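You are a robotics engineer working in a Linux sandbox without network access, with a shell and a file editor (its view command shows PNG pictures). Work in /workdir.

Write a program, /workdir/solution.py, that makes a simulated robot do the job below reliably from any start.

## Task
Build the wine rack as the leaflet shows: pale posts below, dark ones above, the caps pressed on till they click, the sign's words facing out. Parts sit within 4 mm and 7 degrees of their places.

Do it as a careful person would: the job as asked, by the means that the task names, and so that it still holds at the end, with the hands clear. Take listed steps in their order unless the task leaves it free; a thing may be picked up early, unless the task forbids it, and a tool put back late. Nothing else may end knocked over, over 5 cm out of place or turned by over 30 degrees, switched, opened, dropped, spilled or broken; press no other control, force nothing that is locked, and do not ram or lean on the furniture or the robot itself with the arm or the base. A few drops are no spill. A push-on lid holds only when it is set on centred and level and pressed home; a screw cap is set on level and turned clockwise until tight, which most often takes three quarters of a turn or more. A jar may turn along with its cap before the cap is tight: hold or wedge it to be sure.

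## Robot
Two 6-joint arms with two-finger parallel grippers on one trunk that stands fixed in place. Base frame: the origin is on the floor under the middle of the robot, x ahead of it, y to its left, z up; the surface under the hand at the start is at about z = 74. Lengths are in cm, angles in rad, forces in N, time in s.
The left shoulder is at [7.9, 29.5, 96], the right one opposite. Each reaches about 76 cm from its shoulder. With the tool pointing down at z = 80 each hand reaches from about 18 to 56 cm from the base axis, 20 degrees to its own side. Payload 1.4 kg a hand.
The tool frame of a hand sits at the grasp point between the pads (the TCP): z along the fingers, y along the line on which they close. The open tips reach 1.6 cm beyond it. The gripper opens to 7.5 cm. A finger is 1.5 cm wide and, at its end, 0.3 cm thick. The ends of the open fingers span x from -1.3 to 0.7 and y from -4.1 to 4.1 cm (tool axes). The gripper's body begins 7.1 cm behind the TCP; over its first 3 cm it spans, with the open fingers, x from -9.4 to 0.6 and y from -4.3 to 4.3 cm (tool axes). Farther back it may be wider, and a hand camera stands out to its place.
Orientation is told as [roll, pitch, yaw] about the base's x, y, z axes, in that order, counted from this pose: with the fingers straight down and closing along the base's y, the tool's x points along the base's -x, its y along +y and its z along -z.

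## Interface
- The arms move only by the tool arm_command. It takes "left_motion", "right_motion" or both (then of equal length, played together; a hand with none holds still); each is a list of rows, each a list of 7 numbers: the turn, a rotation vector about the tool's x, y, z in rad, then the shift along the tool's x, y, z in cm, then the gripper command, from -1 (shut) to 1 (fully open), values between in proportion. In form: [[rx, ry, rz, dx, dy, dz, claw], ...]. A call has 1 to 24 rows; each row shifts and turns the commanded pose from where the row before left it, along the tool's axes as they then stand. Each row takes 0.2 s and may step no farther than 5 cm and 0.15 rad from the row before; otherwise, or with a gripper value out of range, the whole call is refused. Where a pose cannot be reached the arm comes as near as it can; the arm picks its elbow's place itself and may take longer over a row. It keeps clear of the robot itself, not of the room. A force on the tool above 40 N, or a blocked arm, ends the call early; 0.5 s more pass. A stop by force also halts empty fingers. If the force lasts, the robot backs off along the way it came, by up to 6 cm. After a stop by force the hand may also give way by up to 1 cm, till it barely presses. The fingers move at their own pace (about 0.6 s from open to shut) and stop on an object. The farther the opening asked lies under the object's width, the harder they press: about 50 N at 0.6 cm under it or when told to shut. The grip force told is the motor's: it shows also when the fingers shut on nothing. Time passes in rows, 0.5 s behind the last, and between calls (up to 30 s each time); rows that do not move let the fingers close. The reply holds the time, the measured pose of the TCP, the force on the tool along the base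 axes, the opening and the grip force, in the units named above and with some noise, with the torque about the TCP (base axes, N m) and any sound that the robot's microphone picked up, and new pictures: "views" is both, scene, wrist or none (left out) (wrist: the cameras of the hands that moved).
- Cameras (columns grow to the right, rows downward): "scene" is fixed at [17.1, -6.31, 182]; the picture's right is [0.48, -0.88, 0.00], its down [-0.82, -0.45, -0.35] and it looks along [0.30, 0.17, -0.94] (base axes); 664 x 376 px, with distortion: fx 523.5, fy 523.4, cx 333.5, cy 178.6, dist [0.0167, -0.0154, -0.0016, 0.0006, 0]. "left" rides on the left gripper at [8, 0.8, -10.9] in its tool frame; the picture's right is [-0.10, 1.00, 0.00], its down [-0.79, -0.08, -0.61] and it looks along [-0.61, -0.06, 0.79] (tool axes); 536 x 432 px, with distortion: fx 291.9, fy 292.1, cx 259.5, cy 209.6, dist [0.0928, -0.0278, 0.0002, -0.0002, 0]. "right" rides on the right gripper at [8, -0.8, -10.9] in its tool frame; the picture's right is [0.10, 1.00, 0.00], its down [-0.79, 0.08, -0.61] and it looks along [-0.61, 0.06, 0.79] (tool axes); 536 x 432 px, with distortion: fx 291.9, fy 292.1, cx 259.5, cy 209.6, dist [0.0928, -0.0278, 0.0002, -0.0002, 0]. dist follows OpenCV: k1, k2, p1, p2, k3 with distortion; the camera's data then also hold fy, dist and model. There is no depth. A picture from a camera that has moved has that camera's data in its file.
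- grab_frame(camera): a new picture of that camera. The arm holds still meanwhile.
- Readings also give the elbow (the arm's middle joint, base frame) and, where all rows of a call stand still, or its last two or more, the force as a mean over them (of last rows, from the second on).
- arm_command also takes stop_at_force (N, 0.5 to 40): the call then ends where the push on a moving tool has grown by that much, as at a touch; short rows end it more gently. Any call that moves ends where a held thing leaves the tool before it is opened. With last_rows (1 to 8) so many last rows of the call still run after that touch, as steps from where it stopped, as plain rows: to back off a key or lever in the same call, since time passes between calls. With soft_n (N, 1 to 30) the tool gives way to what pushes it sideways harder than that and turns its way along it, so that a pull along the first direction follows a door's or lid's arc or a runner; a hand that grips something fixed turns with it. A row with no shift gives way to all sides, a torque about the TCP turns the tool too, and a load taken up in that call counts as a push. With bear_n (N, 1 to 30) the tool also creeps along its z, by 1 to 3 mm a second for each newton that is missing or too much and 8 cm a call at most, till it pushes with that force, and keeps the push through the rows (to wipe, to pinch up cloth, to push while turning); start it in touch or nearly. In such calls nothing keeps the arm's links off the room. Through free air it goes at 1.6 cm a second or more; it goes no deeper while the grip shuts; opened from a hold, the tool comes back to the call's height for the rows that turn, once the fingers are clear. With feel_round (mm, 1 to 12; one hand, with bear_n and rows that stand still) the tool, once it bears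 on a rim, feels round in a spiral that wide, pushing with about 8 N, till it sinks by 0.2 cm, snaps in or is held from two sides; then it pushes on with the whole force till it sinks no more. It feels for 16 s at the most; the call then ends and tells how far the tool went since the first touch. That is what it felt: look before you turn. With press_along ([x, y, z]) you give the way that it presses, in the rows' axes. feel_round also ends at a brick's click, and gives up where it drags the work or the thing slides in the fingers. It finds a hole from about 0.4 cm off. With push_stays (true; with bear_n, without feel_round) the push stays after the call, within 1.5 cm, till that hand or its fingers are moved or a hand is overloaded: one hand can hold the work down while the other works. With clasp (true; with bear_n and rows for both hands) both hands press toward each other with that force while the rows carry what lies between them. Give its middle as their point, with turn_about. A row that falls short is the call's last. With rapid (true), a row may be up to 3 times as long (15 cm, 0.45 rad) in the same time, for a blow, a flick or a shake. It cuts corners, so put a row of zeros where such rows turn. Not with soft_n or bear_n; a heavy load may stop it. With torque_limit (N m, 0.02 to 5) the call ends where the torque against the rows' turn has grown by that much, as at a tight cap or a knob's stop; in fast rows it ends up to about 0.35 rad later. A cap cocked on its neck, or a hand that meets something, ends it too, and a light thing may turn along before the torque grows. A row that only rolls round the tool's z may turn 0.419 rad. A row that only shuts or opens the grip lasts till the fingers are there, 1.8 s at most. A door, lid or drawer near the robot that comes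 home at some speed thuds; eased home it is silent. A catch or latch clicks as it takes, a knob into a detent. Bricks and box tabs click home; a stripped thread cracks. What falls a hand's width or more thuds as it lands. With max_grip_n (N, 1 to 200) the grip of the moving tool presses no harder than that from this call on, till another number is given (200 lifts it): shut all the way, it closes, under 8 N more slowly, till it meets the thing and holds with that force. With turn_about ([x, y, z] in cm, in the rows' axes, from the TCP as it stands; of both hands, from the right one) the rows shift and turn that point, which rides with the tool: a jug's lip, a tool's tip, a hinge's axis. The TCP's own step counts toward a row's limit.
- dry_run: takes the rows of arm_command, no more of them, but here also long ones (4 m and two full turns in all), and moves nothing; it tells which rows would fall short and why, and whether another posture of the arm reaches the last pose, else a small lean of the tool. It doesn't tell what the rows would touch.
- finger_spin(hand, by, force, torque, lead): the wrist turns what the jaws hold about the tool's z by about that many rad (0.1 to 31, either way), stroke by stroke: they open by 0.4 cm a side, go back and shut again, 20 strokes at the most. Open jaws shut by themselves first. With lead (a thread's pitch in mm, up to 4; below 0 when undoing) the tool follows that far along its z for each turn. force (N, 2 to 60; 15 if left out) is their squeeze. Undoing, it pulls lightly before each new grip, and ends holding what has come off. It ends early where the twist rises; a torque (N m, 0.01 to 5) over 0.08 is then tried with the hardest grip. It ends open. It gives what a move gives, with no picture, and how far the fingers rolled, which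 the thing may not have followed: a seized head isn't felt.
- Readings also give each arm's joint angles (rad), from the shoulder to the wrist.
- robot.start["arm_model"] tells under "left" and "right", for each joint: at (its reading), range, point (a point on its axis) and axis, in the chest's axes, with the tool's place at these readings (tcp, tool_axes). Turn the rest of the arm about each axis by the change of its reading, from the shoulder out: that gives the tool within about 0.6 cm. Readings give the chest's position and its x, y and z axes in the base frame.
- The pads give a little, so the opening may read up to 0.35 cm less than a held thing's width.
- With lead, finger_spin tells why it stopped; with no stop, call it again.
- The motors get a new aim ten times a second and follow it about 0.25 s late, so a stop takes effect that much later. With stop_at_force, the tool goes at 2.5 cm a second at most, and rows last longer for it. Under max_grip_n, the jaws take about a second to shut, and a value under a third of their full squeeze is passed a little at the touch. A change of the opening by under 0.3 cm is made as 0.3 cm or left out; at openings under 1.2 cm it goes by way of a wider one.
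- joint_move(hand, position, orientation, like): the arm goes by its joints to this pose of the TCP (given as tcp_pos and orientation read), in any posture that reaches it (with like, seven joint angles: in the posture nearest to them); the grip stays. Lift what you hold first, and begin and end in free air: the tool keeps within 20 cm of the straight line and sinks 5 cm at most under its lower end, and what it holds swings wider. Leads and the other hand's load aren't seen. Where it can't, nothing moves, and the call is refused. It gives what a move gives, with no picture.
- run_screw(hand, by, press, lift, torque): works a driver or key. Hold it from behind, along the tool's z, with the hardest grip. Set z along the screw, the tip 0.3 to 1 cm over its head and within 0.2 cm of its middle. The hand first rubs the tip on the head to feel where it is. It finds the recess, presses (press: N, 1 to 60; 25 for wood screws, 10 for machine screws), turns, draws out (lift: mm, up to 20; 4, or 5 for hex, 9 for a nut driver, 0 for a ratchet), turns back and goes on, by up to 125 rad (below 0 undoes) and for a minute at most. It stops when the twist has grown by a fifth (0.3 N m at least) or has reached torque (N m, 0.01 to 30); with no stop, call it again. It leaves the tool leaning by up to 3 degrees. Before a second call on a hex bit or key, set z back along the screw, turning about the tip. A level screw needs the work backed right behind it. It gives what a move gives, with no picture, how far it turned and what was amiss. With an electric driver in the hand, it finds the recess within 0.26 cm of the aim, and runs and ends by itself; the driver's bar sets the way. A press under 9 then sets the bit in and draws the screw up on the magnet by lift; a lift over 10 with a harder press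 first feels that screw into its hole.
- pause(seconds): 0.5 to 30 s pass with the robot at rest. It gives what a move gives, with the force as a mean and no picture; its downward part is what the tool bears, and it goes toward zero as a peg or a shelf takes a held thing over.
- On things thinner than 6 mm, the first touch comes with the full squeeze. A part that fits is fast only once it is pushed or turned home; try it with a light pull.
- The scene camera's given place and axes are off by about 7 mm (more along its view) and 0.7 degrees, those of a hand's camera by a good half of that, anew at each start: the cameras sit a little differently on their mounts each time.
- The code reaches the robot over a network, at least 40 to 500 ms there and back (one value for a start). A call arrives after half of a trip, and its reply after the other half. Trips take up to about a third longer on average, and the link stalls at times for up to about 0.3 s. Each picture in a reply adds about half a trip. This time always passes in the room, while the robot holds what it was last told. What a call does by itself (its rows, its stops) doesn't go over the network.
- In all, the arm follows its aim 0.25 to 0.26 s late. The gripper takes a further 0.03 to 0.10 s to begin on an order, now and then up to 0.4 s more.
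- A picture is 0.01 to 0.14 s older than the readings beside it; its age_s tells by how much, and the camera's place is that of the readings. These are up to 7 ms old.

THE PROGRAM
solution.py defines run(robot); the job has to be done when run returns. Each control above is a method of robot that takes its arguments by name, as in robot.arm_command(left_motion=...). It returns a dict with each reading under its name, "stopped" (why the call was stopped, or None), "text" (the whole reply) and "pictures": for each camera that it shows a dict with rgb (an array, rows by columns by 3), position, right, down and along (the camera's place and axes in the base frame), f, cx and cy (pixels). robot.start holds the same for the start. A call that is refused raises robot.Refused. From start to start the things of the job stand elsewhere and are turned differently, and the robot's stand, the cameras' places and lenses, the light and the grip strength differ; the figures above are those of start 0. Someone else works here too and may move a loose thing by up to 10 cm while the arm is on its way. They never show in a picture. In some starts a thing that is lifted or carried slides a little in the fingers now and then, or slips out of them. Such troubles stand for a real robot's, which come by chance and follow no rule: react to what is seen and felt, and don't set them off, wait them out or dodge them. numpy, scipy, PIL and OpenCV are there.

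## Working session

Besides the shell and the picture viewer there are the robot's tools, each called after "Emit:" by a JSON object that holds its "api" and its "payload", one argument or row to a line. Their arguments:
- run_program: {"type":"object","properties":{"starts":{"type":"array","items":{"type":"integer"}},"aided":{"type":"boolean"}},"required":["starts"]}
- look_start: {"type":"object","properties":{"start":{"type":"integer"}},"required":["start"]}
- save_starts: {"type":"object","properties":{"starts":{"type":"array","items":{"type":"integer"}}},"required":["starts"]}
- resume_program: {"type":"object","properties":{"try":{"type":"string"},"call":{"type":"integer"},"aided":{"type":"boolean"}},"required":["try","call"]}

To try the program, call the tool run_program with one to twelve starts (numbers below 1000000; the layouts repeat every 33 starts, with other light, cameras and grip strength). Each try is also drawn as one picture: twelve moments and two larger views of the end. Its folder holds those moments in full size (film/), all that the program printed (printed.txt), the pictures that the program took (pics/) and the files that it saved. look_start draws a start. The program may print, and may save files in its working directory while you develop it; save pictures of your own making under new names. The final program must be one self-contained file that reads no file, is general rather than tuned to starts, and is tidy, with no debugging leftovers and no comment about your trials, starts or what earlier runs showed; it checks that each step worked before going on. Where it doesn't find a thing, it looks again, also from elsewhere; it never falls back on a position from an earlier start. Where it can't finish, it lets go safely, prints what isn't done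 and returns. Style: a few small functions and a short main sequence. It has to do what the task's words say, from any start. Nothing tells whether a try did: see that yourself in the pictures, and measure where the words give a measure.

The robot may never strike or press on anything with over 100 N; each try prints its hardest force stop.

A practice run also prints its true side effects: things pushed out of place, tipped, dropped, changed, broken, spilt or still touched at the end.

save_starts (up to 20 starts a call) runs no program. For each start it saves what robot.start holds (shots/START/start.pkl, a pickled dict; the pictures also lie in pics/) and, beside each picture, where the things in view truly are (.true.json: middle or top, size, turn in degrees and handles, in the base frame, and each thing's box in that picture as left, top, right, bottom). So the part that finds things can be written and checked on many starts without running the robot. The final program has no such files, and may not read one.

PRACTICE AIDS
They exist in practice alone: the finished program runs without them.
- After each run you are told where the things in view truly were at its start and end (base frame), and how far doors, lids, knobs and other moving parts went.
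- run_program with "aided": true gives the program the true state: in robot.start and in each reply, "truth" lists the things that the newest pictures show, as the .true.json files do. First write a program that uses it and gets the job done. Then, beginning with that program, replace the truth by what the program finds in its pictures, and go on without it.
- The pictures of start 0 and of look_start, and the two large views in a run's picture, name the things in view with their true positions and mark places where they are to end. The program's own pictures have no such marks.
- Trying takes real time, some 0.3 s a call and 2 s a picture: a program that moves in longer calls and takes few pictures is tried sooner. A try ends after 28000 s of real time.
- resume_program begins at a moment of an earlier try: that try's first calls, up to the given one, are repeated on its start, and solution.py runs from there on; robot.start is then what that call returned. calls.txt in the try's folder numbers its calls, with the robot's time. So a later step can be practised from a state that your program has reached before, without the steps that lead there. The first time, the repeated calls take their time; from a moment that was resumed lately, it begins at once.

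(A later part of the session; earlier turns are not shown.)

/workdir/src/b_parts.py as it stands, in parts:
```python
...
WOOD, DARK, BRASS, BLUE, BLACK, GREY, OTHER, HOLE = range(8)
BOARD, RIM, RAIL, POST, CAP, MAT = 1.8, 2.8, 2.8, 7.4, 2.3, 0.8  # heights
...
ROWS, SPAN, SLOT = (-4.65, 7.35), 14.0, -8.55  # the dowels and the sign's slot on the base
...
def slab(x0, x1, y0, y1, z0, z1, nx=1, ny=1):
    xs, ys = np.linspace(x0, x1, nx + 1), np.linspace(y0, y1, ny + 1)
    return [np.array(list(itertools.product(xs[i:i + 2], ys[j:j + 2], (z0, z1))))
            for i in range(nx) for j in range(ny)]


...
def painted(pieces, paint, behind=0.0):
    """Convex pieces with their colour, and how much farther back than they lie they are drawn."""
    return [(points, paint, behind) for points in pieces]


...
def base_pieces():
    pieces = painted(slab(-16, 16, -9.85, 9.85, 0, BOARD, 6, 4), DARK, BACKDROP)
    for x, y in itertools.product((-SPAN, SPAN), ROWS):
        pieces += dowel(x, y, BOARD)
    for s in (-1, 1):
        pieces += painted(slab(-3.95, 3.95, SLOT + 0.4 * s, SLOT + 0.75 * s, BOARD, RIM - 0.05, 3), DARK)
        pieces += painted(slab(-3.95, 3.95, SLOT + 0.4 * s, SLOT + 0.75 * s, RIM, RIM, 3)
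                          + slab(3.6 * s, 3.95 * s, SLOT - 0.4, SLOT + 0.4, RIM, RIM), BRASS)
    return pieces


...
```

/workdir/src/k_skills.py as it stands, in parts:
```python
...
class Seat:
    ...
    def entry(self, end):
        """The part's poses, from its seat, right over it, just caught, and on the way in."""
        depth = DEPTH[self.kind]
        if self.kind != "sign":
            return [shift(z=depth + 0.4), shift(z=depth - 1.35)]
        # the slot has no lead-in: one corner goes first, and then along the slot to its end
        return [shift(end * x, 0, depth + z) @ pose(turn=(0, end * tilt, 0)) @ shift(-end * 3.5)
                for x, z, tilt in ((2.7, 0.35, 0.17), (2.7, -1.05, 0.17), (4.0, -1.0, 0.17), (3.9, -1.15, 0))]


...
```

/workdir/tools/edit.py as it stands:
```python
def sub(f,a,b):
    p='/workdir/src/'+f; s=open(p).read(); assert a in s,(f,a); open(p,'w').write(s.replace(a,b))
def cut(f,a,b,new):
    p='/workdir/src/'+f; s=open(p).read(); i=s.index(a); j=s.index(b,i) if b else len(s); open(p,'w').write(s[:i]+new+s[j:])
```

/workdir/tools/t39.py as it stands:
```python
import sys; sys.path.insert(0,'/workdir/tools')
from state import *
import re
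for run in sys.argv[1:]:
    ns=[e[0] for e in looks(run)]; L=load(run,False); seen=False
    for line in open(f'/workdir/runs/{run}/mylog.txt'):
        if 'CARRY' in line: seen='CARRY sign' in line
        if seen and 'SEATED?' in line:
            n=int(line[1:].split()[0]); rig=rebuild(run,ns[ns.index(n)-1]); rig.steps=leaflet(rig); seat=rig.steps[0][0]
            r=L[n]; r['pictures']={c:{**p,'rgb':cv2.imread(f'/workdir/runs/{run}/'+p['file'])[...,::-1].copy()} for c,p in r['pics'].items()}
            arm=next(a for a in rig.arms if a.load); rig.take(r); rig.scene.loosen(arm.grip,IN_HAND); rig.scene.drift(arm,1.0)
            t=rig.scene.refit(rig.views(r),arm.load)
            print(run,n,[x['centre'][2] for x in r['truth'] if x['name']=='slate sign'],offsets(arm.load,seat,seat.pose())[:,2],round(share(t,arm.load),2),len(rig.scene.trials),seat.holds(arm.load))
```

View /workdir/view/a.png

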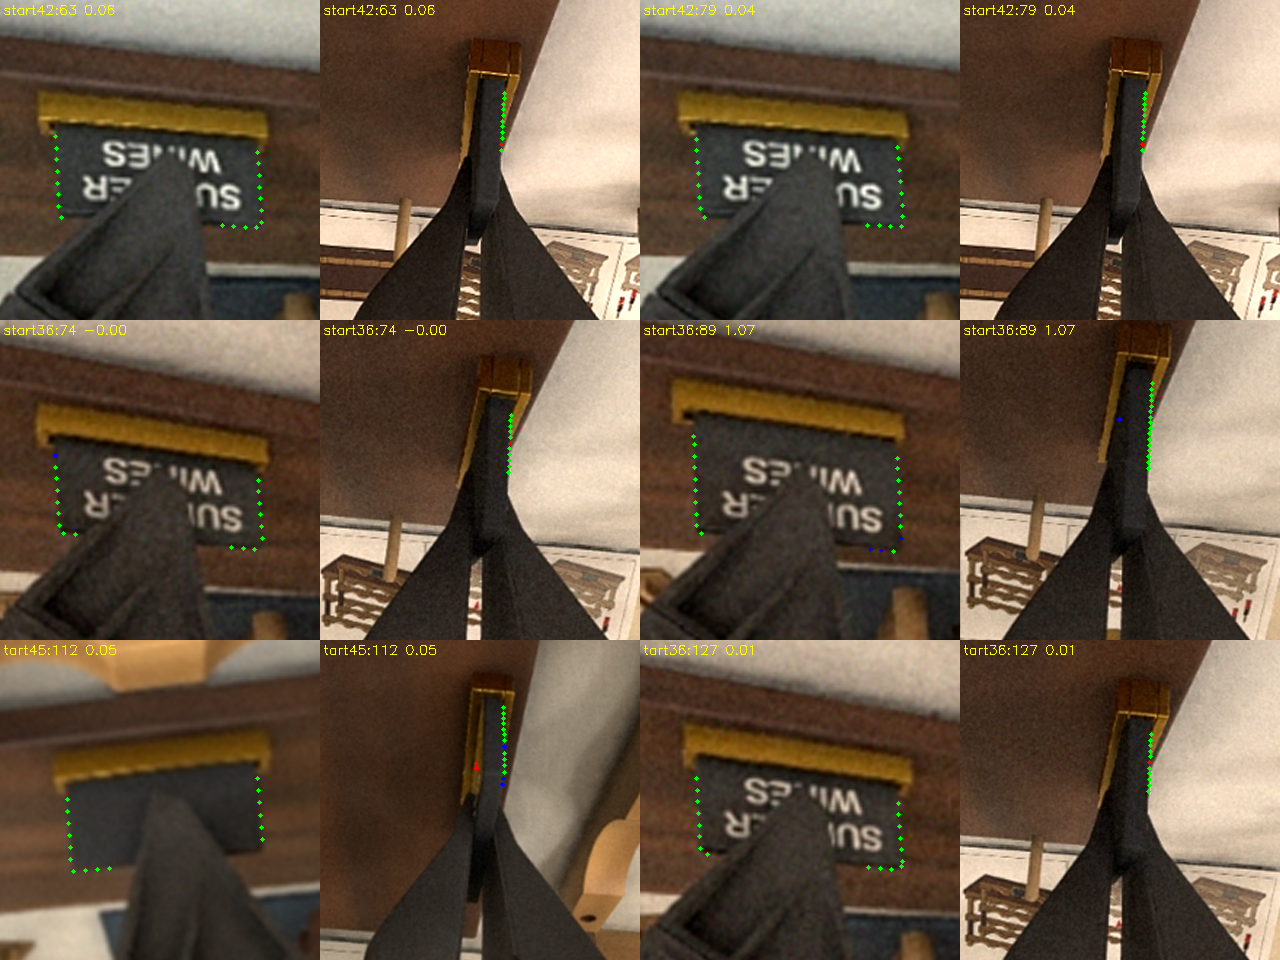

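```bash
cd /workdir; R=$(ls -d runs/027_* runs/028_* runs/029_* runs/030_* | xargs -n1 basename | while read r; do [ -f runs/$r/est.pkl ] && echo $r; done); OMP_NUM_THREADS=1 python3 tools/t39.py $R 2>&1 | grep -v SEEK > /tmp/a.txt; cat /tmp/a.txt
cp src/b_parts.py /tmp/b_parts_dark.py
python3 - <<'E'
import sys; sys.path.insert(0,'tools')
from edit import *
cut('b_parts.py','''        pieces += painted(slab(-3.95, 3.95, SLOT + 0.4 * s, SLOT + 0.75 * s, BOARD, RIM - 0.05''','''    return pieces''','''        pieces += painted(slab(-3.95, 3.95, SLOT + 0.4 * s, SLOT + 0.75 * s, BOARD, RIM, 3)
                          + slab(3.6 * s, 3.95 * s, SLOT - 0.4, SLOT + 0.4, RIM, RIM), BRASS)
''')
E
OMP_NUM_THREADS=1 python3 tools/t39.py $R 2>&1 | grep -v SEEK > /tmp/b.txt; echo; cat /tmp/b.txt
```

```text
027_start34 134 [77.9] [0.12 0.07] 0.77 1 True
027_start46 172 [77.9] [0.15 0.09] 0.82 1 True
027_start50 122 [78.8] [0.98 1.04] 0.92 1 False
027_start50 132 [77.9] [0.04 0.09] 0.74 1 True
027_start57 149 [77.9] [0.02 0.06] 0.69 1 True
028_start35 69 [78.0] [-0.01  0.07] 0.55 2 True
028_start38 65 [77.9] [0.05 0.11] 0.83 1 True
028_start40 82 [77.9] [0.1  0.12] 0.81 1 True
028_start49 76 [77.9] [0.12 0.16] 0.83 1 True
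029_start38 65 [77.9] [0.08 0.19] 0.7 1 True
029_start41 50 [77.9] [0.11 0.17] 0.85 1 True
029_start44 90 [77.9] [0.2  0.18] 0.71 1 True
029_start45 85 [77.9] [ 0.02 -0.  ] 0.83 1 True
029_start45 112 [77.9] [0.04 0.02] 0.79 1 True
029_start45 137 [77.9] [0.05 0.1 ] 0.75 1 True
029_start47 60 [78.8] [1.07 1.05] 0.92 1 False
029_start47 71 [77.9] [0.14 0.13] 0.88 1 True
029_start48 63 [77.9] [0.06 0.13] 0.74 1 True
029_start49 83 [77.9] [0.05 0.11] 0.79 1 True
029_start51 71 [77.9] [0.08 0.18] 0.81 1 True
030_start36 74 [77.9] [-0.    0.05] 0.81 1 True
030_start36 89 [78.9] [1.06 0.94] 0.82 1 False
030_start36 98 [78.9] [1.01 0.97] 0.77 1 False
030_start36 114 [78.8] [0.99 0.81] 0.76 1 False
030_start36 127 [77.9] [0.01 0.08] 0.84 1 True
030_start36 143 [78.0] [0.04 0.11] 0.78 1 True
030_start42 63 [77.9] [0.06 0.02] 0.85 1 True
030_start42 79 [77.9] [0.03 0.04] 0.83 1 True
030_start42 93 [77.9] [0.1  0.06] 0.82 1 True
030_start43 58 [77.9] [0.1  0.07] 0.67 2 True

027_start34 134 [77.9] [0.14 0.09] 0.74 1 True
027_start46 172 [77.9] [0.13 0.1 ] 0.82 1 True
027_start50 122 [78.8] [1.02 1.02] 0.91 1 False
027_start50 132 [77.9] [0.07 0.09] 0.77 1 True
027_start57 149 [77.9] [-0.02  0.04] 0.59 2 True
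028_start35 69 [78.0] [0.01 0.08] 0.57 2 True
028_start38 65 [77.9] [0.05 0.11] 0.75 1 True
028_start40 82 [77.9] [0.1  0.12] 0.81 1 True
028_start49 76 [77.9] [0.14 0.17] 0.76 1 True
029_start38 65 [77.9] [0.08 0.18] 0.75 1 True
029_start41 50 [77.9] [0.1  0.18] 0.83 1 True
029_start44 90 [77.9] [0.19 0.18] 0.78 1 True
029_start45 85 [77.9] [ 0.01 -0.01] 0.81 1 True
029_start45 112 [77.9] [-0.01  0.02] 0.81 1 True
029_start45 137 [77.9] [0.1  0.09] 0.81 1 True
029_start47 60 [78.8] [1.02 1.02] 0.91 1 False
029_start47 71 [77.9] [0.14 0.16] 0.88 1 True
029_start48 63 [77.9] [0.08 0.16] 0.71 1 True
029_start49 83 [77.9] [0.08 0.11] 0.78 1 True
029_start51 71 [77.9] [0.05 0.17] 0.88 1 True
030_start36 74 [77.9] [-0.01  0.03] 0.82 1 True
030_start36 89 [78.9] [1.02 0.91] 0.81 1 False
030_start36 98 [78.9] [1.   0.91] 0.76 1 False
030_start36 114 [78.8] [0.99 0.8 ] 0.83 1 False
030_start36 127 [77.9] [0.   0.07] 0.84 1 True
030_start36 143 [78.0] [0.04 0.11] 0.79 1 True
030_start42 63 [77.9] [ 0.07 -0.04] 0.82 1 True
030_start42 79 [77.9] [0.03 0.02] 0.82 1 True
030_start42 93 [77.9] [0.08 0.05] 0.82 1 True
030_start43 58 [77.9] [0.09 0.02] 0.71 1 True
```

```bash
cd /workdir; sed -n 66,142p runs/030_start36/mylog.txt | grep -E "PROBE|SEATED| l [0-9]+ miss| r [0-9]+ miss|push" | cut -c1-170; grep -n "rack base" runs/030_start36/*.txt | head -3
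```

```text
[66 191s]     r 4 miss [-0.08 -0.05  0.17] [ 0.05 -0.21 -0.06  0.51  0.05  0.14] [ 1  1  1 -1  1  1] [-0.03 -0.08 -0.15 -0.12  0.3  -0.43]
[67 193s]     r 4 miss [-0.04  0.03  0.08] [ 0.04 -0.31  0.47 -0.41 -0.03  0.09] [ 1  1  1 -1  1  1] [-0.05  0.08 -0.38  0.09  0.32 -0.47]
[69 197s]     r 4 miss [-0.13 -0.06 -0.07] [ 0.05 -0.17  0.43 -0.09 -0.06  0.17] [ 1  1  1 -1  1  1] [-0.1   0.25 -0.81  0.18  0.38 -0.64]
[70 199s]     r 4 miss [ 0.02 -0.01  0.13] [ 0.06 -0.18  0.17 -0.25  0.23 -0.51] [ 1  1  1 -1  1  1] [-0.14  0.37 -0.93  0.35  0.22 -0.28]
[71 201s]     r 4 miss [0.04 0.04 0.08] [ 0.07  0.15 -0.4   0.24  0.24 -0.4 ] [ 1  1  1 -1 -1  1] [0.6 1.  0.7]
[71 201s] PROBE sign 0 [[0.05 0.04 0.11] [0.05 0.   0.08]] [0. 0.]
[72 204s]     r 7 miss [ 0.13 -0.09  0.18] [-0.04  0.03 -0.4   0.34  0.33 -0.54] [-1  1 -1  1 -1 -1] [-2.  -2.5 -0.2]
[73 206s] push 3 [ 0.8  0.5 -0.4] 
[74 208s] SEATED? [[ 0.    0.07  0.57] [-0.    0.03  0.66]] share 0.68  grip [-0.73  0.01 -0.24 -0.    0.    0.  ]
[75 210s]     r 1 miss [ 0.07 -0.02 -0.63] [-0.09  0.87 -0.29 -0.32 -0.11 -0.04] [-1 -1 -1  1 -1 -1] [ 1.5  2.3 -0.8]
[76 212s]     r 4 miss [ 0.05 -0.13  0.06] [-0.19 -0.45  0.75 -0.7  -0.33 -0.69] [-1  1  1 -1 -1 -1] [ 0.05  0.83 -1.68  1.05  0.55  0.41]
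[78 216s]     r 4 miss [ 0.22 -0.04  0.06] [-0.19  0.41 -0.96  0.7   0.03 -0.01] [-1  1  1 -1 -1 -1] [ 0.25  0.42 -0.71  0.35  0.52  0.41]
[79 218s]     r 4 miss [-0.28 -0.04 -0.27] [0.36 0.29 0.07 0.36 0.61 0.43] [-1  1  1 -1 -1 -1] [-0.    0.22 -0.76  0.1   0.09  0.12]
[80 220s]     r 4 miss [-0.07  0.04 -0.12] [ 0.18  0.38 -0.44  0.44  0.4   0.36] [-1  1  1 -1 -1 -1] [-0.09  0.03 -0.54 -0.12 -0.1  -0.06]
[82 224s]     r 4 miss [ 0.01  0.01 -0.38] [-0.13  0.49 -0.24 -0.   -0.47  0.08] [-1  1  1 -1 -1 -1] [ 0.04 -0.46 -0.3  -0.12  0.36 -0.14]
[83 226s]     r 4 miss [ 0.06 -0.16  0.28] [-0.09 -0.78  1.04 -0.82  0.15 -0.49] [-1  1  1 -1 -1 -1] [ 0.1   0.09 -1.03  0.46  0.25  0.2 ]
[84 228s]     r 4 miss [0.22 0.05 0.4 ] [-0.13 -0.26 -0.27 -0.02  0.07 -0.23] [-1  1  1 -1 -1 -1] [ 0.16  0.22 -0.9   0.47  0.22  0.31]
[85 230s]     r 4 miss [ 0.06 -0.    0.27] [-0.07 -0.3  -0.04  0.17 -0.07  0.02] [-1  1  1 -1 -1 -1] [ 0.2   0.37 -0.88  0.38  0.25  0.3 ]
[86 232s]     r 5 miss [0.07 0.05 0.09] [-0.04  0.16 -0.56  0.47 -0.06  0.04] [-1  1  1 -1 -1 -1] [-0.2  0.5  2. ]
[86 232s] PROBE sign 0 [[ 0.11 -0.01  0.08] [ 0.11 -0.    0.09]] [0. 0.]
[87 235s]     r 7 miss [0.09 0.06 1.07] [ 0.3  -0.55 -1.15  1.58  1.15 -0.11] [-1  1 -1  1 -1 -1] [-2.  -1.5  4.3]
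[88 238s] push 3 [-1.6 -2.   3.1] 
[89 239s] SEATED? [[0.07 0.12 0.93] [0.07 0.1  0.86]] share 0.68  grip [-0.31  0.02  0.23 -0.01 -0.    0.  ]
[90 241s]     r 1 miss [-0.18 -0.22 -0.33] [ 0.01  0.45 -0.32  0.78 -0.01 -0.15] [-1 -1 -1  1 -1 -1] [ 1.9  4.3 -1.3]
[91 243s]     r 4 miss [-0.25  0.09 -0.38] [ 0.25  0.43 -0.09  0.19 -0.03  0.26] [-1  1  1 -1 -1 -1] [-0.05 -0.06 -0.79  0.19  0.28  0.04]
[93 247s]     r 4 miss [-0.05  0.14  0.23] [ 0.18 -0.25  0.1  -0.13  0.22  0.11] [-1  1  1 -1 -1 -1] [-0.23  0.2  -0.88  0.32  0.06 -0.06]
[94 248s]     r 4 miss [-0.01 -0.01  0.18] [-0.    0.07 -0.7   1.   -0.01  0.1 ] [-1  1  1 -1 -1 -1] [-0.22  0.15 -0.39 -0.39  0.07 -0.14]
[95 250s]     r 4 miss [0.1  0.04 0.06] [-0.03  0.12 -0.3   0.04  0.11 -0.06] [-1  1  1 -1 -1 -1] [0.  0.3 2.8]
[95 250s] PROBE sign 0 [[ 0.16 -0.03  0.07] [ 0.16 -0.02  0.05]] [0. 0.]
[96 253s]     r 7 miss [ 0.31 -0.02  1.04] [-0.04 -0.83 -0.48  0.56  0.7  -0.67] [-1  1 -1  1 -1 -1] [-2.5 -2.2  1.7]
[97 256s] push 3 [-2.9 -3.   4.2] 
[98 257s] SEATED? [[0.3  0.09 0.87] [0.3  0.04 0.88]] share 0.67  grip [-0.31  0.02  0.25 -0.01  0.01  0.  ]
[99 259s]     r 1 miss [ 0.18 -0.13 -0.7 ] [-0.3   0.62  0.38 -1.01 -0.28 -0.25] [-1 -1 -1  1 -1 -1] [-0.4 -0.2 -1.8]
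[101 262s]     r 2 miss [-0.09 -0.38 -1.28] [-0.19  0.99  0.81 -0.8  -0.08 -0.17] [-1 -1 -1  1 -1 -1] [-0.1 -0.3 -1.8]
[105 274s]     r 4 miss [-0.02 -0.02 -0.08] [-0.06 -0.05  0.23 -0.12 -0.18  0.49] [ 1  1  1 -1  1  1] [-0.16  0.2  -0.62 -0.27  0.25 -0.63]
[107 278s]     r 4 miss [0.1  0.04 0.2 ] [-0.06 -0.15 -0.12 -0.05 -0.06 -0.4 ] [ 1  1  1 -1  1  1] [-0.11  0.35 -0.5  -0.21  0.31 -0.23]
[108 280s]     r 4 miss [-0.02 -0.21 -0.15] [-0.06 -0.13  0.62 -0.33  0.22  0.19] [ 1  1  1 -1  1  1] [-0.06  0.44 -0.94  0.01  0.16 -0.36]
[109 282s]     r 4 miss [0.1  0.12 0.03] [-0.08 -0.21  0.46 -0.95 -0.31 -0.21] [ 1  1  1 -1  1  1] [-0.02  0.55 -1.17  0.49  0.31 -0.26]
[110 284s]     r 4 miss [0.23 0.15 0.16] [-0.07  0.33 -0.9   0.25  0.09 -0.25] [ 1  1  1 -1  1  1] [ 0.01  0.38 -0.71  0.36  0.27 -0.14]
[111 286s]     r 4 miss [0.07 0.11 0.1 ] [ 0.13  0.27 -0.6   0.25  0.46 -0.1 ] [ 1  1  1 -1  1  1] [0.3 1.4 3.2]
[111 286s] PROBE sign 0 [[0.08 0.11 0.13] [0.08 0.11 0.08]] [0. 0.]
[112 288s]     r 7 miss [ 0.21 -0.05  0.96] [ 0.21 -0.63 -0.62  0.86  1.37 -0.47] [-1  1 -1  1 -1 -1] [-2.4 -2.9  1.7]
[113 291s] push 3 [0.  0.9 3.2] 
[114 292s] SEATED? [[0.17 0.11 0.93] [0.16 0.05 0.81]] share 0.68  grip [-0.32  0.02  0.21 -0.    0.01  0.  ]
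[115 294s]     r 1 miss [-0.09 -0.2  -0.69] [-0.03  0.7   0.1  -0.07  0.07 -0.03] [-1 -1 -1  1 -1 -1] [-0.9 -0.1 -1.3]
[116 296s]     r 4 miss [ 0.04 -0.05  0.2 ] [-0.07  0.02 -0.61  0.81 -0.05 -0.26] [-1  1  1 -1 -1 -1] [ 0.09  0.35 -0.11 -0.45  0.31  0.12]
[118 300s]     r 4 miss [ 0.02 -0.04  0.1 ] [ 0.02 -0.49  0.96 -1.01  0.24 -0.07] [-1  1  1 -1 -1 -1] [ 0.06  0.84 -1.07  0.57  0.07  0.19]
[119 302s]     r 4 miss [-0.19  0.05 -0.52] [ 0.19  0.78 -0.48  0.45  0.03  0.28] [-1  1  1 -1 -1 -1] [-0.07  0.3  -0.74  0.25  0.05 -0.  ]
[120 304s]     r 4 miss [-0.05 -0.03 -0.23] [ 0.03  0.58 -0.75  0.81  0.04 -0.  ] [-1  1  1 -1 -1 -1] [-0.08  0.01 -0.36 -0.16  0.03 -0.  ]
[121 306s]     r 4 miss [-0.04 -0.07 -0.23] [-0.    0.16  0.23 -0.28  0.01 -0.28] [-1  1  1 -1 -1 -1] [-0.08 -0.07 -0.47 -0.02  0.03  0.13]
[123 310s]     r 4 miss [-0.02 -0.   -0.26] [ 0.01  0.12  0.43 -0.62 -0.01  0.18] [-1  1  1 -1 -1 -1] [-0.09 -0.19 -0.9   0.61  0.03 -0.05]
[124 312s]     r 3 miss [0.08 0.03 0.38] [-0.06 -0.3  -0.31  0.5  -0.02  0.13] [-1  1  1 -1 -1 -1] [ 0.  -0.3  0.7]
[124 312s] PROBE sign 0 [[ 0.14 -0.04  0.39] [ 0.14 -0.01  0.38]] [0. 0.]
[125 314s]     r 7 miss [-0.08  0.01  0.56] [ 0.1  -0.45 -0.43  1.01  0.12 -0.06] [-1  1 -1  1 -1 -1] [-2.8 -1.9  0.3]
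[126 317s] push 3 [-1.3 -1.1 -0.4] 
[127 318s] SEATED? [[-0.17  0.08  0.81] [-0.17  0.08  0.84]] share 0.63  grip [-0.83  0.01 -0.46 -0.   -0.01  0.  ]
[128 321s]     r 1 miss [0.02 0.   0.02] [-0.08  0.17 -0.43  0.38 -0.21 -0.01] [-1 -1 -1  1 -1 -1] [-2.3 -2.2 -0.7]
```

```bash
cd /workdir; cat src/c_arm.py; cat src/m_recover.py
```

```text
# ---------------------------------------------------------------- the arms

JOINTS = [0, 1, 3, 4, 5, 6]
# What is unknown of an arm: joint offsets, their drift with posture, sag under gravity, its stand.
OFFSET, DRIFT, SAG, STAND = (slice(6 * i, 6 * i + 6) for i in range(4))
ARM_DOUBT = np.r_[[0.04] * 6, np.radians([0.12, 0.12, 0.12, 0.15, 0.15, 0.15]),
                  0, 0.02, 0.02, 0.02, 0.02, 0, [0.7] * 3, [0.02] * 3]
STIFFNESS = np.array([80, 80, 80, 11, 11, 10]) * 100.0  # N cm for each rad that a joint trails its command
FRICTION = np.radians([0.3, 0.62, 0.62, 0.48, 0.47, 0.42])  # how far a joint trails before it moves
FINGERTIP = np.array([0.64, 0, 1.6])
FINGER = np.array([(1.6, -0.7, 0.3), (-5.2, -8.2, 2.35), (-7.2, -9.4, 2.7)])  # z, the back edge's x, thickness


def gripper_pieces(gap):
    finger = np.array([(x, y + gap / 2, z) for z, back, thick in FINGER for x in (back, 0.65) for y in (0, thick)])
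    return [finger, finger * [1, -1, 1]] + slab(-9.4, 0.6, -4.3, 4.3, -10.1, -6.3)


def finger_spheres():
    """Spheres (x, y, z, radius) that fill a shut finger."""
    for z in (1.15, 0.2, -1.0, -2.4, -4.0, -5.8):
        back, thick = (np.interp(-z, -FINGER[:, 0], FINGER[:, i]) for i in (1, 2))
        radius = max(0.45, thick / 2 + 0.1)
        for x in np.linspace(back + radius, 0.65 - radius, int((0.65 - back) / (1.7 * radius)) + 1):
            yield x, thick / 2, z, radius


FINGER_SPHERES = np.array(list(finger_spheres()))
HAND_SPHERES = np.array([(x, y, -8.6, 2.0) for x in (-7.6, -4.4, -1.2) for y in (-2.6, 0, 2.6)]
                        + [(-4.4, 0, -12.5, 3.6), (1, 0, -13, 1), (3.5, 0, -13, 1), (6, 0, -13, 1), (9.1, 0, -12.3, 2.6)])


def hand_spheres(gap):
    fingers = FINGER_SPHERES + [0, gap / 2, 0, 0]
    return np.vstack([fingers, fingers * [1, -1, 1, 1], HAND_SPHERES])


BULKY = hand_spheres(4.0)[hand_spheres(4.0)[:, 3] > 1.2]


class Arm:
    """One arm: where its motors say it is, and where it truly is by the estimated errors."""

    def __init__(self, side, start):
        model = start["arm_model"][side]
        self.side, self.parent = side, None
        self.chest = shift(*start["chest position"])
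        self.axes = unit(np.array(model["axis"], float)[JOINTS])
        self.pivots = apply(self.chest, np.array(model["point"])[JOINTS])
        self.rest, self.range = np.array(model["at"])[JOINTS], np.array(model["range"])[JOINTS]
        self.tool = self.chest @ pose(model["tcp"], Rot.from_matrix(np.array(model["tool_axes"]).T).as_rotvec())
        self.screws = np.zeros((6, 4, 4))
        for screw, axis, pivot in zip(self.screws, self.axes, self.pivots):
            screw[:3] = np.c_[skew(axis), np.cross(pivot, axis)]
        self.errors = np.zeros(len(ARM_DOUBT))
        self.read(start)
        self.aim, self.opening, self.load, self.astray = self.q, self.gap, None, False
        self.bias, self.sense, self.guard = np.zeros(6), np.zeros(6), 0.8
        self.parked = self.solve(pointing((25, 34 * np.sign(self.pivots[0, 1]), 102), 0, 0.15))[0]
        self.grip, self.camera = Frame(np.eye(4), self), Camera(self, start["pictures"][side])

    def read(self, reply):
        T = shift(*reply[self.side + "_tcp_pos"])
        T[:3, :3] = Rot.from_euler("xyz", reply[self.side + "_orientation"]).as_matrix()
        self.reading = T @ DOWN
        self.q = self.solve(self.reading, np.array(reply[self.side + "_joint angles"])[JOINTS], true=False)[0]
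        self.gap = reply[self.side + "_finger_gap"]
        self.force = np.array(reply[self.side + "_wrist_force"])

    def chain(self, q):
        """The tool's pose, the joints' places and their axes for these joint angles."""
        a = (q - self.rest)[..., None, None]
        links = np.eye(4) + np.sin(a) * self.screws + (1 - np.cos(a)) * (self.screws @ self.screws)
        for i in range(1, 6):
            links[..., i, :, :] = links[..., i - 1, :, :] @ links[..., i, :, :]
        R = links[..., :3, :3]
        places = (R @ self.pivots[..., None])[..., 0] + links[..., :3, 3]
        return links[..., 5, :, :] @ self.tool, places, (R @ self.axes[..., None])[..., 0]

    def weights(self, q):
        """How much of the arm's weight bears on each joint, about 1 at most."""
        T, places, axes = self.chain(q)
        levers = (T[..., None, :3, 3] + 2 * places[..., 5:, :]) / 3 - places
        return (levers[..., 0] * axes[..., 1] - levers[..., 1] * axes[..., 0]) / [1, 35, 30, 12, 12, 1]

    def true_chain(self, q):
        e = self.errors
        T, places, axes = self.chain(q + e[OFFSET] + e[DRIFT] + e[SAG] * self.weights(q))
        stand = self.chest @ pose(*np.split(e[STAND], 2)) @ inv(self.chest)
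        return stand @ T, apply(stand, places), axes @ stand[:3, :3].T

    def world(self):
        return self.true_chain(self.q)[0]

    def spheres(self, q, gap=None, limbs_only=False):
        """Middles and radii of spheres that fill the arm and the hand."""
        T, places, _ = self.true_chain(q)
        hand = HAND_SPHERES[-5:] if limbs_only else hand_spheres(self.gap if gap is None else gap)
        limbs = [places[..., i, :] * (1 - t) + places[..., i + 1, :] * t for i in (1, 2) for t in np.arange(6) / 6]
        limbs = np.stack(limbs[2:] + [places[..., i, :] for i in (3, 4, 5)], -2)
        return np.concatenate([apply(T, hand[:, :3]), limbs], -2), np.r_[hand[:, 3], [4.5] * 11, 4, 4]

    def coarse(self, q):
        """Fewer and wider spheres, for the arm as an obstacle."""
        return [(point, max(radius, 1.2) + (1.5 if radius > 3.9 else 1.0))
                for i, (point, radius) in enumerate(zip(*self.spheres(q))) if radius > 1.9 or i % 3 == 0]

    def strain(self, q):
        """Grows as joints near their limits or the elbow straightens; infinite beyond, and where the robot guards its trunk."""
        room = np.minimum(q - self.range[:, 0] - [0.2, 0.6, 0.2, 0, 0.25, 0], self.range[:, 1] - q - [0.2, 0, 0.5, 0, 0.25, 0])
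        gap = Space(self, TRUNK[:1], []).gaps(apply(self.chain(q)[0], BULKY[:, :3]), BULKY[:, 3])[..., 0]
        allowed = (room.min(-1) > 0.05) & (gap > self.guard)
        return np.where(allowed, np.exp(-room / 0.12) @ [1, 1, 16, 1, 1, 1] + 2.5 * np.exp(-room[..., 2] / 0.25), np.inf)

    def yielding(self, q, force):
        """By how much the commands must lead the joints for the tool to push with this force."""
        T, places, axes = self.true_chain(q)
        return np.cross(axes, T[..., None, :3, 3] - places) @ force / STIFFNESS

    def slopes(self):
        """How the tool moves with each of the errors."""
        _, places, axes = self.true_chain(self.q)
        joints = np.c_[np.cross(places, axes), axes].T
        return np.c_[joints, joints, joints * self.weights(self.q), adjoint(self.chest)]

    def state(self):
        return self.errors

    def restore(self, errors, step):
        self.errors = errors + step

    def solve(self, T, q=None, true=True):
        """Joint angles that bring the tool to a pose (or to each of several), and whether they do."""
        if q is None:
            q = self.guess(T)
        q = np.broadcast_to(q, T.shape[:-2] + (6,))
        slack = 0.03 if true else -0.1
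        for _ in range(30):
            now, places, axes = self.true_chain(q) if true else self.chain(q)
            turn = rotation_vector(T[..., :3, :3] @ np.swapaxes(now[..., :3, :3], -1, -2))
            miss = np.concatenate([T[..., :3, 3] - now[..., :3, 3], 20 * turn], -1)
            if norm(miss).max() < 2e-3:
                break
            J = np.concatenate([np.cross(axes, now[..., None, :3, 3] - places), 20 * axes], -1)
            step = np.linalg.solve(J @ np.swapaxes(J, -1, -2) + 0.5 * np.eye(6), J @ miss[..., None])[..., 0]
            step /= np.maximum(1, np.abs(step).max(-1, keepdims=True) / 0.4)
            q = np.clip(q + step, self.range[:, 0] + slack, self.range[:, 1] - slack)
        return q, norm(miss) < 0.02

    def reach(self, poses):
        """Joint angles for poses close by."""
        q, reached = self.solve(np.array(poses), self.q)
        if not reached[-1]:
            raise Trouble(f"a place is out of the {self.side} arm's reach")
        return q

    def guess(self, T):
        """The upright posture, swung toward a pose and rolled as it is."""
        def angles(T):
            out = T[..., :3, 3] - 15 * T[..., :3, 2] - self.pivots[0]
            swing = np.arctan2(out[..., 1], out[..., 0])
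            return swing, wrap(np.arctan2(-T[..., 0, 1], T[..., 1, 1]) - swing)
        (swing, roll), (swing0, roll0) = angles(T), angles(self.tool)
        q = np.broadcast_to(self.rest, T.shape[:-2] + (6,)).copy()
        q[..., 0] += (swing - swing0) * self.axes[0, 2]
        q[..., 5] += (roll - roll0) * np.sign(self.axes[5, 2])
        return np.clip(q, *self.range.T)

    def led(self, path):
        """The commands for these joint angles: each joint is led by as much as its friction holds it back."""
        commands, last = [], self.q
        for q in path:
            moved = np.abs(q - last) > 0.002
            self.sense, last = np.where(moved, np.sign(q - last), self.sense), np.where(moved, q, last)
            commands.append(q + self.bias + FRICTION * self.sense)
        return commands

    def rows(self, path):
        """arm_command rows that lead through these joint angles, and the angles at each row's end."""
        stops = [self.aim]
        for q in path:
            poses = self.chain(np.linspace(stops[-1], q, 9))[0]
            steps = twist(inv(poses[:-1]) @ poses[1:])
            count = max(norm(steps[:, :3]).max() / 0.56, norm(steps[:, 3:]).max() / 0.0175, np.abs(q - stops[-1]).max() / 0.15)
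            stops += list(np.linspace(stops[-1], q, int(count) + 2)[1:])
        poses = self.chain(np.array(stops))[0]
        steps = twist(inv(poses[:-1]) @ poses[1:])
        return [[*map(float, s[3:]), *map(float, s[:3]), self.opening / 3.75 - 1] for s in steps], stops[1:]
# ---------------------------------------------------------------- getting over trouble

PATIENCE = 8  # so many troubles are borne in one step


def views_around(rig, points, square_to=None):
    """Views of some points, each from another side."""
    eyes = []
    while True:
        _, q, arm = min(((*viewpoint(rig, arm, points, square_to, eyes), arm) for arm in rig.arms), key=lambda option: option[0])
        make_room(rig, arm, q)
        rig.move(arm, q, 0.0)
        rig.look(arm)
        eyes.append(rig.seen[0].T)
        yield rig.seen[0]


def inspect(rig, points, count):
    return list(itertools.islice(views_around(rig, points), count))


def read_sign(rig, sign, views):
    """Makes out which way the sign's words face, if need be by looks at its sides."""
    sides = views_around(rig, apply(sign.T, sign.shape.middles), heading(sign.T))
    for needed in (1.0, 0.8, 0.6, 0.4):
        if lettered(views, sign.T)[1] < needed:
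            views = views + [next(sides)]
    sign.T = lettered(views, sign.T)[0]
    rig.scene.doubt(sign, 0.2 * RESTING)


def examine(rig, part, views, point, paint):
    """Takes a close look at a sighting, and enters the lost part there if it matches."""
    others = [other for other in rig.scene.parts if norm(other.world()[:2, 3] - point[:2]) < 30 and other.parent is not part]
    space, corners = Space(None, [TOP], others), np.array(list(itertools.product(*zip(part.shape.points.min(0), part.shape.points.max(0)))))
    T = Traces(views, part.kind).poses(point, paint, space)[0][1]
    views += inspect(rig, apply(T, 1.2 * corners), 3)
    poses = Traces(views, part.kind).poses(point, paint, space)
    near = sorted(views, key=lambda view: norm(view.camera.project(view.T, point)[0] - (260, 130)) / 8 + norm(view.T[:3, 3] - point))[:4]
    matched, T = best_match(rig.scene.parts, near, part.kind, [T for score, T in poses[:12] if score > poses[0][0] - 0.15])
    log("EXAMINED", part.kind, matched, apply(T, part.shape.middle), "x", T[:3, 0], "z", T[:3, 2])  # dev
    if matched < (0.5 if part.kind == "sign" else 0.33):
        return False
    rig.missing.remove(part)
    T = lettered(views, T)[0] if part.kind == "sign" else T
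    T = T @ flat(0, 0, 0, np.pi) if part is rig.base and T[:2, 0] @ part.T[:2, 0] < 0 else T
    level = ground(rig, T) if part.kind != "mat" else flat(*T[:2, 3], TABLE, heading(T))
    propped = others and Space(None, [], others).gaps(apply(T, part.shape.points)).min() < 0.7
    standing = norm(apply(T, corners) - apply(level, corners)).max() < (0.6 if propped else 1.2) or part.kind not in FALLEN
    set_down(rig, part, level if standing else T, 0.2)
    part.fallen = not standing
    rig.scene.loosen(part, np.array([0.15, 0.15, 0.15, 0.01, 0.01, 0.01]) * part.fallen)
    if part.kind == "sign" and standing:
        read_sign(rig, part, views)
    return True


def survey(rig):
    """Finds all parts, and takes a closer look at the sign and at caps that may lie on their sides."""
    rig.forget()
    views = take_stock(rig, tour(rig))
    tally = fit_each(rig, views)
    for sign in loose(rig, "sign"):
        read_sign(rig, sign, views)
    for cap in loose(rig, "cap"):
        if share(tally, cap) < 0.77:
            mislay(rig, cap)
            fit_each(rig, views)
            examine(rig, cap, list(views), cap.T[:3, 3] + cap.shape.middle, BRASS)
    search(rig)
    return True


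def search(rig):
    """Looks for the lost parts, first around where they last were and then all over the table."""
    front, right, _ = rig.edges
    around, views, tried = [part.T[:2, 3] for part in rig.missing if part.T[0, 3]], [], []
    for part in rig.scene.parts:
        if part.parent is None and any(norm(part.T[:2, 3] - place) < 25 for place in around):
            rig.scene.shake(part, 0.4)
    for x, y in around + [(front + dx, right + dy) for dy in (16, 44, 72, 100) for dx in (14, 40)]:
        if rig.missing:
            points = np.array([(x + dx, y + dy, TABLE + 2) for dx in (-13, 0, 13) for dy in (-16, 0, 16)])
            views = views[-6:] + inspect(rig, points, 2)
            tally = fit_each(rig, views)
            for part in [part for part in rig.scene.parts if part.kind in FALLEN and part.parent is None]:
                if is_gone(tally, part):
                    log("GONE", part.kind, part.T[:3, 3], tally[part])  # dev
                    mislay(rig, part)
        for part in list(rig.missing):
            fit_each(rig, views)
            for point, paint in itertools.islice(Traces(views, part.kind).sightings(rig.edges, rig.base), 2):
                if not any(kind == part.kind and norm(point - place) < 4 for kind, place in tried):
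                    if examine(rig, part, views, point, paint):
                        break
                    tried.append((part.kind, point))


def free_hands(rig):
    """Draws the hands back from the parts, and notes what they have lost."""
    rig.relax(*rig.arms)
    for arm in sorted(rig.arms, key=lambda arm: arm.load is not None):
        part = arm.load
        for below in rig.scene.parts:
            below.under = [other for other in below.under if other is not part]
        if part and arm.gap < 0.3:
            arm.load = None
            mislay(rig, part)
        elif part:
            rig.lift_clear(arm)
        elif arm.gap > arm.opening + 0.3 or rig.workspace(arm).gaps(*arm.spheres(arm.q)).min() < 1:
            rig.set_fingers(min(7.5, max(arm.opening, arm.gap + 1.6)), arm)
            with contextlib.suppress(Trouble):
                rig.withdraw(arm, back=6.5)
    for arm in sorted(rig.arms, key=lambda arm: -arm.world()[2, 3] + 20 * rig.whim(None)):
        with contextlib.suppress(Trouble):
            if not arm.load:
                park(rig, arm)


def persist(rig, step, *things):
    """Repeats a step till it tells that it is done; after trouble it frees the hands and finds what got lost."""
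    rig.troubles, trouble, searched = 0, None, list(rig.missing)
    for _ in range(24):
        try:
            if trouble:
                free_hands(rig)
            lost = rig.missing != searched or trouble and rig.missing
            for arm in rig.arms:
                if arm.load and (lost or step is not bring or trouble and rig.troubles % 2 == 0 and arm.load.kind != "sign"):
                    set_aside(rig, arm)
            if lost:
                search(rig)
            trouble, searched = None, list(rig.missing)
            if step(rig, *things):
                return
        except Trouble as error:
            log("TROUBLE", error)  # dev
            trouble, rig.troubles = error, rig.troubles + 1
            if rig.troubles == PATIENCE:
                break
    raise trouble or Trouble("a step makes no headway")
```

```bash
cd /workdir; python3 - <<'E'
import sys; sys.path.insert(0,'tools')
from edit import *
sub('k_skills.py','''((2.7, 0.35, 0.17), (2.7, -1.05, 0.17), (4.0, -1.0, 0.17), (3.9, -1.15, 0))]''',
'''((2.7, 0.35, 0.17), (2.7, -1.05, 0.17), *[(4.1, -1.0, 0.17)] * 3, (4.1, -1.05, 0.12), (3.9, -1.15, 0))]''')
E
cat src/l_arrange.py; cat tools/fake.py; cat tools/t38.py
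```

```text
# ---------------------------------------------------------------- sliding the base into reach

RIM_POINTS = np.array([(x, y, 1) for x in np.linspace(-16, 16, 17) for y in np.linspace(-9.85, 9.85, 11)
                       if abs(x) == 16 or abs(y) == 9.85])


def slide(start, end, count):
    """Poses on the straight way from one pose on the table to another."""
    step, turn = end[:3, 3] - start[:3, 3], wrap(heading(end) - heading(start))
    return np.array([shift(*t * step) @ start @ flat(0, 0, 0, t * turn) for t in np.linspace(0, 1, count)])


def travel(start, end):
    """How far the base's rim moves from one pose to another."""
    return norm(apply(end, RIM_POINTS) - apply(start, RIM_POINTS)).max(-1)


def in_the_way(rig, goals):
    """For each goal of the base, the things that it would meet on its way there."""
    others = [part for part in rig.scene.parts if part is not rig.base and part.parent is None]
    swept = np.array([apply(slide(rig.base.T, goal, 7), RIM_POINTS) for goal in goals])
    gaps = np.array([Space(None, [], [part]).gaps(swept).min(-1) for part in others])
    met = (gaps < np.minimum(gaps[..., :1] - 0.1, 2.2)).any(-1)
    return [list(itertools.compress(others, column)) for column in met.T]


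def fetching_costs(rig, kind):
    """For each arm and grasp, what it costs to get a part of this kind into the hand, if need be by way of the table."""
    parts = sorted(loose(rig, kind), key=lambda part: part.T[0, 3])[:3]
    direct = np.min([Grips(rig, part, part.T, True).cost for part in parts] or [np.zeros((2, 1))], 0)
    return HANDLING[kind].costs / 2 + np.minimum(direct - direct.min(), {"sign": 8, "rail": 4}.get(kind, 0.5))


def best_place(rig):
    """The pose of the base at which all seats are well in reach, for the least shifting of things."""
    front, T = rig.edges[0], rig.base.T
    goals = [flat(x, y, T[2, 3], heading(T) + turn) for x in np.arange(30, 47, 2) for y in np.arange(-12, 16, 3)
             for turn in np.radians([0, -12, 12, -25, 25, -40, 40])]
    goals = np.array([T] + [goal for goal in goals if apply(goal, RIM_POINTS)[:, 0].min() > front - 1])
    costs = np.array([sum(np.inf if part in rig.stuck or part.fallen else {"cap": 1.5, "rail": 5}.get(part.kind, np.inf) for part in met)
                      for met in in_the_way(rig, goals)])
    costs[1:] += 2 + travel(T, goals[1:]) / 6
    costs += np.maximum(0, 23 - apply(goals, RIM_POINTS)[..., 0].min(1)) / 2
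    seats = sorted(sum(rig.steps, []), key=lambda seat: (len(seat.corners) == 1, -seat.level if seat.corners else -1.5))
    fetching = {kind: fetching_costs(rig, kind) for kind in {seat.kind for seat in seats}}
    for i, seat in enumerate(seats):
        kept = np.r_[0, 1 + np.argsort(costs[1:])[:min(np.isfinite(costs[1:]).sum(), max(30, 600 >> i))]]
        goals, costs, handling = goals[kept], costs[kept], HANDLING[seat.kind]
        poses = (goals[:, None] @ seat.local() @ handling.turns[::1 + (len(handling.turns) > 2)]).reshape(-1, 4, 4)
        options = [stances(Space(arm, TRUNK + rig.fixed, []), poses, handling.grasps, handling.opening, DEPTH[seat.kind] + rise)[0] + extra[:, None] + tight
                   for arm, extra in zip(rig.arms, fetching[seat.kind]) for rise, tight in ((2.8, 0), (1.6, 1.5))[:1 + (seat.level == 2)]]
        costs += 2 * np.min(options, (0, 1)).reshape(len(goals), -1).min(1)
    for best in np.argsort(costs)[:np.isfinite(costs).sum()]:
        if best == 0 or dowel_holds(rig, goals[best]):
            log("BASE", T[:2, 3], np.degrees(heading(T)), "to", goals[best][:2, 3], np.degrees(heading(goals[best])), costs[best], costs.min())  # dev
            return goals[best]
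    raise Trouble("there is no room to build the rack in")


def dowel_holds(rig, goal):
    """For each arm the tool's pose on the base, and its joint angles, to take the base by two dowels to a pose."""
    handling, choices, met = DOWELS, [], in_the_way(rig, [goal])[0]
    parts = [part for part in rig.scene.parts if part not in met and part.parent is None]
    holds = np.array([shift(*corner) @ turn for corner in CORNERS for turn in handling.turns])
    for arm in rig.arms:
        costs, q = stances(rig.workspace(arm, None, parts), rig.base.T @ holds, handling.grasps, handling.opening, 1)
        costs += stances(rig.workspace(arm, rig.base, parts), goal @ holds, handling.grasps, handling.opening, 1)[0]
        costs += handling.costs[:, None] + np.abs(apply(rig.base.T, holds[:, :3, 3])[:, 1] - arm.pivots[0, 1]) / 30 + rig.whim(costs.shape)
        g, h = np.unravel_index(np.argsort(costs, None)[:np.isfinite(costs).sum()], costs.shape)
        if not len(g):
            return None
        tools = holds[h] @ handling.grasps[g]
        stops = np.array([rig.base.T, goal])[:, None] @ tools[:, None, None] @ np.array([np.eye(4), shift(z=-6)])
        points, radii = arm.spheres(arm.solve(stops, q[g, h, None, None])[0], limbs_only=True)
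        choices.append(list(zip(costs[g, h], tools, q[g, h], points)))
    for ours, theirs in sorted(itertools.product(*choices), key=lambda pair: pair[0][0] + pair[1][0]):
        (_, hold, q, a), (_, other_hold, other_q, b) = ours, theirs
        if norm(hold[:2, 3] - other_hold[:2, 3]) > 20 and (norm(a[:, :, None, :, None] - b[:, None, :, None]) - radii[:, None] - radii).min() > 4.5:
            return list(zip(rig.arms, (hold, other_hold), (q, other_q)))
    return None


def drag(rig, goal):
    """Pinches two dowels and slides the base toward a pose."""
    base = rig.base
    holds = dowel_holds(rig, goal)
    if not holds:
        raise Trouble("the base cannot be taken by both hands")
    make_room(rig, rig.arms[0], holds[0][2])
    for arm, hold, q in holds:
        rig.move(arm, arm.solve(base.T @ hold @ shift(z=-BACK), q)[0], DOWELS.opening + 1)
    for arm, hold, _ in holds:
        close_in(rig, arm, base, hold)
    rig.set_fingers(0.0, *rig.arms)
    log("pinched", [arm.gap for arm in rig.arms])  # dev
    if min(arm.gap for arm in rig.arms) < 0.4:
        raise Trouble("a hand missed its dowel")
    aim, start = goal, base.T
    for _ in range(4):
        way = slide(start, aim, int(travel(start, aim)) + 2)[1:]
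        rig.play({arm: arm.led(arm.reach(way @ hold)) for arm, hold, _ in holds}, rest=2)
        (a, b), (u, v) = np.swapaxes([(arm.world()[:3, 3], hold[:3, 3]) for arm, hold, _ in holds], 0, 1)
        yaw = np.arctan2(*(b - a)[1::-1]) - np.arctan2(*(v - u)[1::-1])
        base.T = flat(*(a + b)[:2] / 2, base.T[2, 3], yaw) @ shift(*-(u + v)[:2] / 2)
        log("dragged", base.T[:2, 3], np.degrees(heading(base.T)), [(arm.force, arm.gap) for arm in rig.arms])  # dev
        if travel(base.T, goal) < 1:
            break
        start, aim = aim, aim @ inv(base.T) @ goal
    rig.relax(*rig.arms)
    rig.set_fingers(DOWELS.opening + 1, *rig.arms)
    set_down(rig, base, base.T, 0.7)
    for arm in rig.arms:
        rig.withdraw(arm, back=6)
    check(rig, base, *rig.arms)


def finished(rig, T):
    """The parts of the rack up to its top rails, with the base at this pose."""
    return [Part("base", T)] + [Part(seat.kind, T @ seat.local()) for seat in sum(rig.steps[:-1], [])]


def arrange(rig):
    """Clears the base's way and slides it to where the whole rack can be reached."""
    goal = best_place(rig)
    way = [Part("base", T) for T in slide(rig.base.T, goal, 4)]
    for part in in_the_way(rig, [goal])[0]:
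        spots = thinned(free_spots(rig, part, way), (30, part.T[1, 3]), 30)
        if not stage(rig, part, spots, among=rig.scene.parts + finished(rig, goal)):
            rig.stuck.append(part)
            raise Trouble(f"a {part.kind} cannot be taken out of the way")
    for _ in range(3):
        if travel(rig.base.T, goal) > 1.6:
            drag(rig, goal)
    rig.arranged = True
    return True


def right_caps(rig):
    """Sets up a cap that lies on its side; tells whether there is none left that can be reached now."""
    for cap in loose(rig, "cap"):
        if cap.fallen and salvage(rig, cap):
            return set_aside(rig, cap.parent.parent)
    return True


def deal_caps(rig):
    """Gives each corner its cap, and brings out those that the finished rack would keep from the hand that needs them."""
    caps, seats, rack = [cap for cap in loose(rig, "cap") if not cap.fallen], rig.steps[-1], finished(rig, rig.base.T)
    if not caps:
        return True
    takings = [Grips(rig, cap, cap.T, True, rack) for cap in caps]
    leavings = [Grips(rig, caps[0], seat.pose(), False, rack) for seat in seats]
    costs = np.array([[min((taking.cost + leaving.cost).min(), 20) for leaving in leavings] for taking in takings])
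    for i, j in zip(*linear_sum_assignment(costs)):
        seats[j].wanted = caps[i]
        if costs[i, j] > 6:
            spots = thinned(free_spots(rig, caps[i]), (30, rig.arms[leavings[j].cost.min(1).argmin()].pivots[0, 1] / 1.5), 30)
            stage(rig, caps[i], spots, leavings[j], rack + loose(rig, "cap"))
    return True
# planning test with a perfect robot and perfect perception
import sys; sys.path.insert(0,'/workdir/tools')
from lib import *
import lib,types
class Fake(Rig):
    def play(self,paths,rest=1,**o):
        for arm,path in paths.items():
            self.rows=getattr(self,'rows',0)+len(arm.rows(path)[0])+rest+3
            arm.aim=arm.q=path[-1]
            arm.gap=arm.opening if arm.opening>0 else arm.gap if arm.load else self.width or .8
        self.sounds='click' if any(a.load and a.load.kind=='cap' for a in self.arms) else ''
    def align(self,arm): arm.astray=False
    def look(self,*a,**k): return {p:np.array([100,90]) for p in self.scene.parts}
ERRS=np.array([.01,.02,.025,.03,.03,.03])
def _search(rig):
    for p in list(rig.missing): rig.missing.remove(p); set_down(rig,p,ground(rig,p.T),.1)
lib.search=_search
def make(s):
    D=pickle.load(open(f'/workdir/view/layout{s}.pkl','rb')); rig=Fake(types.SimpleNamespace(start=start(s))); rig.width=0
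    for k,T in D['parts']: set_down(rig,rig.base if k=='base' else Part(k,T),flat(*T[:2,3],74 if k=='base' else T[2,3],heading(T)),.1)
    if os.environ.get('ERR'):
        rng=np.random.default_rng(s+100*int(os.environ['ERR']))
        E=np.load('/workdir/view/errors.npy')
        for i,a in enumerate(rig.arms): a.errors=E[2*rng.integers(len(E)//2)+i].copy()
    rig.edges=D['edges']; rig.fixed=room(rig.edges)
    for arm,(x,y,z,yaw,lean) in zip(rig.arms,TOUR[-1]): arm.aim=arm.q=arm.solve(pointing((x,y,z),*np.radians([yaw,lean])))[0]; arm.opening=arm.gap=0
    return rig
if __name__=='__main__':
    verbose='-v' in sys.argv
    def lg(*a):
        if verbose and a[0] in('CARRY','viewpoint','move','BASE','vp') or a[0]=='TROUBLE' and str(a[1]) not in seen and not seen.add(str(a[1])): print(*[f'{x:.1f}' if isinstance(x,float) else x for x in a])
        if a[0] in('SALVAGE','DELIVER','meeting','ASIDE'): print(' ',*a)
        if a[0]=='SALVAGE': rig.width=a[3]
        if a[0]=='DELIVER': rig.width=HANDLING[a[1]].width
        if a[0]=='CARRY': rig.width=HANDLING[a[1]].width; carries.append(a[1][0]+a[5][0].upper()+'%.0f'%(a[-1]+a[-2]))
    lib.log=lg; lib.FRICTION*=0; lib.STIFFNESS*=1e6; lib.checkpoint=lambda r:None; lib.survey=lambda *a:True
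    for s in [int(a) for a in sys.argv[1:] if a[0]!='-']:
        rig=make(s); t=time.time(); carries=[]; seen=set()
        try: rig.steps=leaflet(rig); lib.RESUME=None; prepare(rig); build(rig); r="ok"
        except Trouble as e:
            r=str(e); pickle.dump([(p.kind,p.world(),p.parent is None) for p in rig.scene.parts],open(f'/workdir/view/fail{s}.pkl','wb'))
            seat=next((x for st in rig.steps for x in st if x.part is None),None)
            for seat in [x for st in rig.steps for x in st if x.part is None and x.kind==seat.kind and x.level==seat.level] if loose(rig,seat.kind) else []:
                print('  seat',seat.pose()[:3,3],Grips(rig,loose(rig,seat.kind)[0],seat.pose(),False).cost.min(1))
            for p in loose(rig,seat.kind): print('  part',p.T[:3,3],'%.0f'%np.degrees(heading(p.T)),Grips(rig,p,p.T,True).cost.min(1),len(free_spots(rig,p)),rig.edges[0].round())
        print(s,r,len(carries),' '.join(carries),'%.0fs'%(time.time()-t),'sim %.0fs'%(rig.rows*.2 if hasattr(rig,'rows') else 0),flush=True)
import sys; sys.path.insert(0,'/workdir/tools')
from state import *
run='030_start42'
print([(n,sum(k=='dark post' for k,*_ in parts)) for n,parts,_ in looks(run)][::6])
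print([T[:2,3] for n,parts,_ in looks(run) if n==194 for k,T,*_ in parts if k=='dark post'])
for n,box in ((194,(290,380,20,80)),(196,(215,255,55,80)),(198,(290,375,3,30))):
    rig=rebuild(run,n); v=rig.seen[0]; rig.scene.fit([v]); s=np.s_[box[2]:box[3],box[0]:box[1]]
    print(n,np.median((log_colours(v.rgb)-v.camera.white)[s].reshape(-1,3),0),v.paint[:,s[0],s[1]].mean((1,2)),v.unexplained(BLACK)[s].mean())
```

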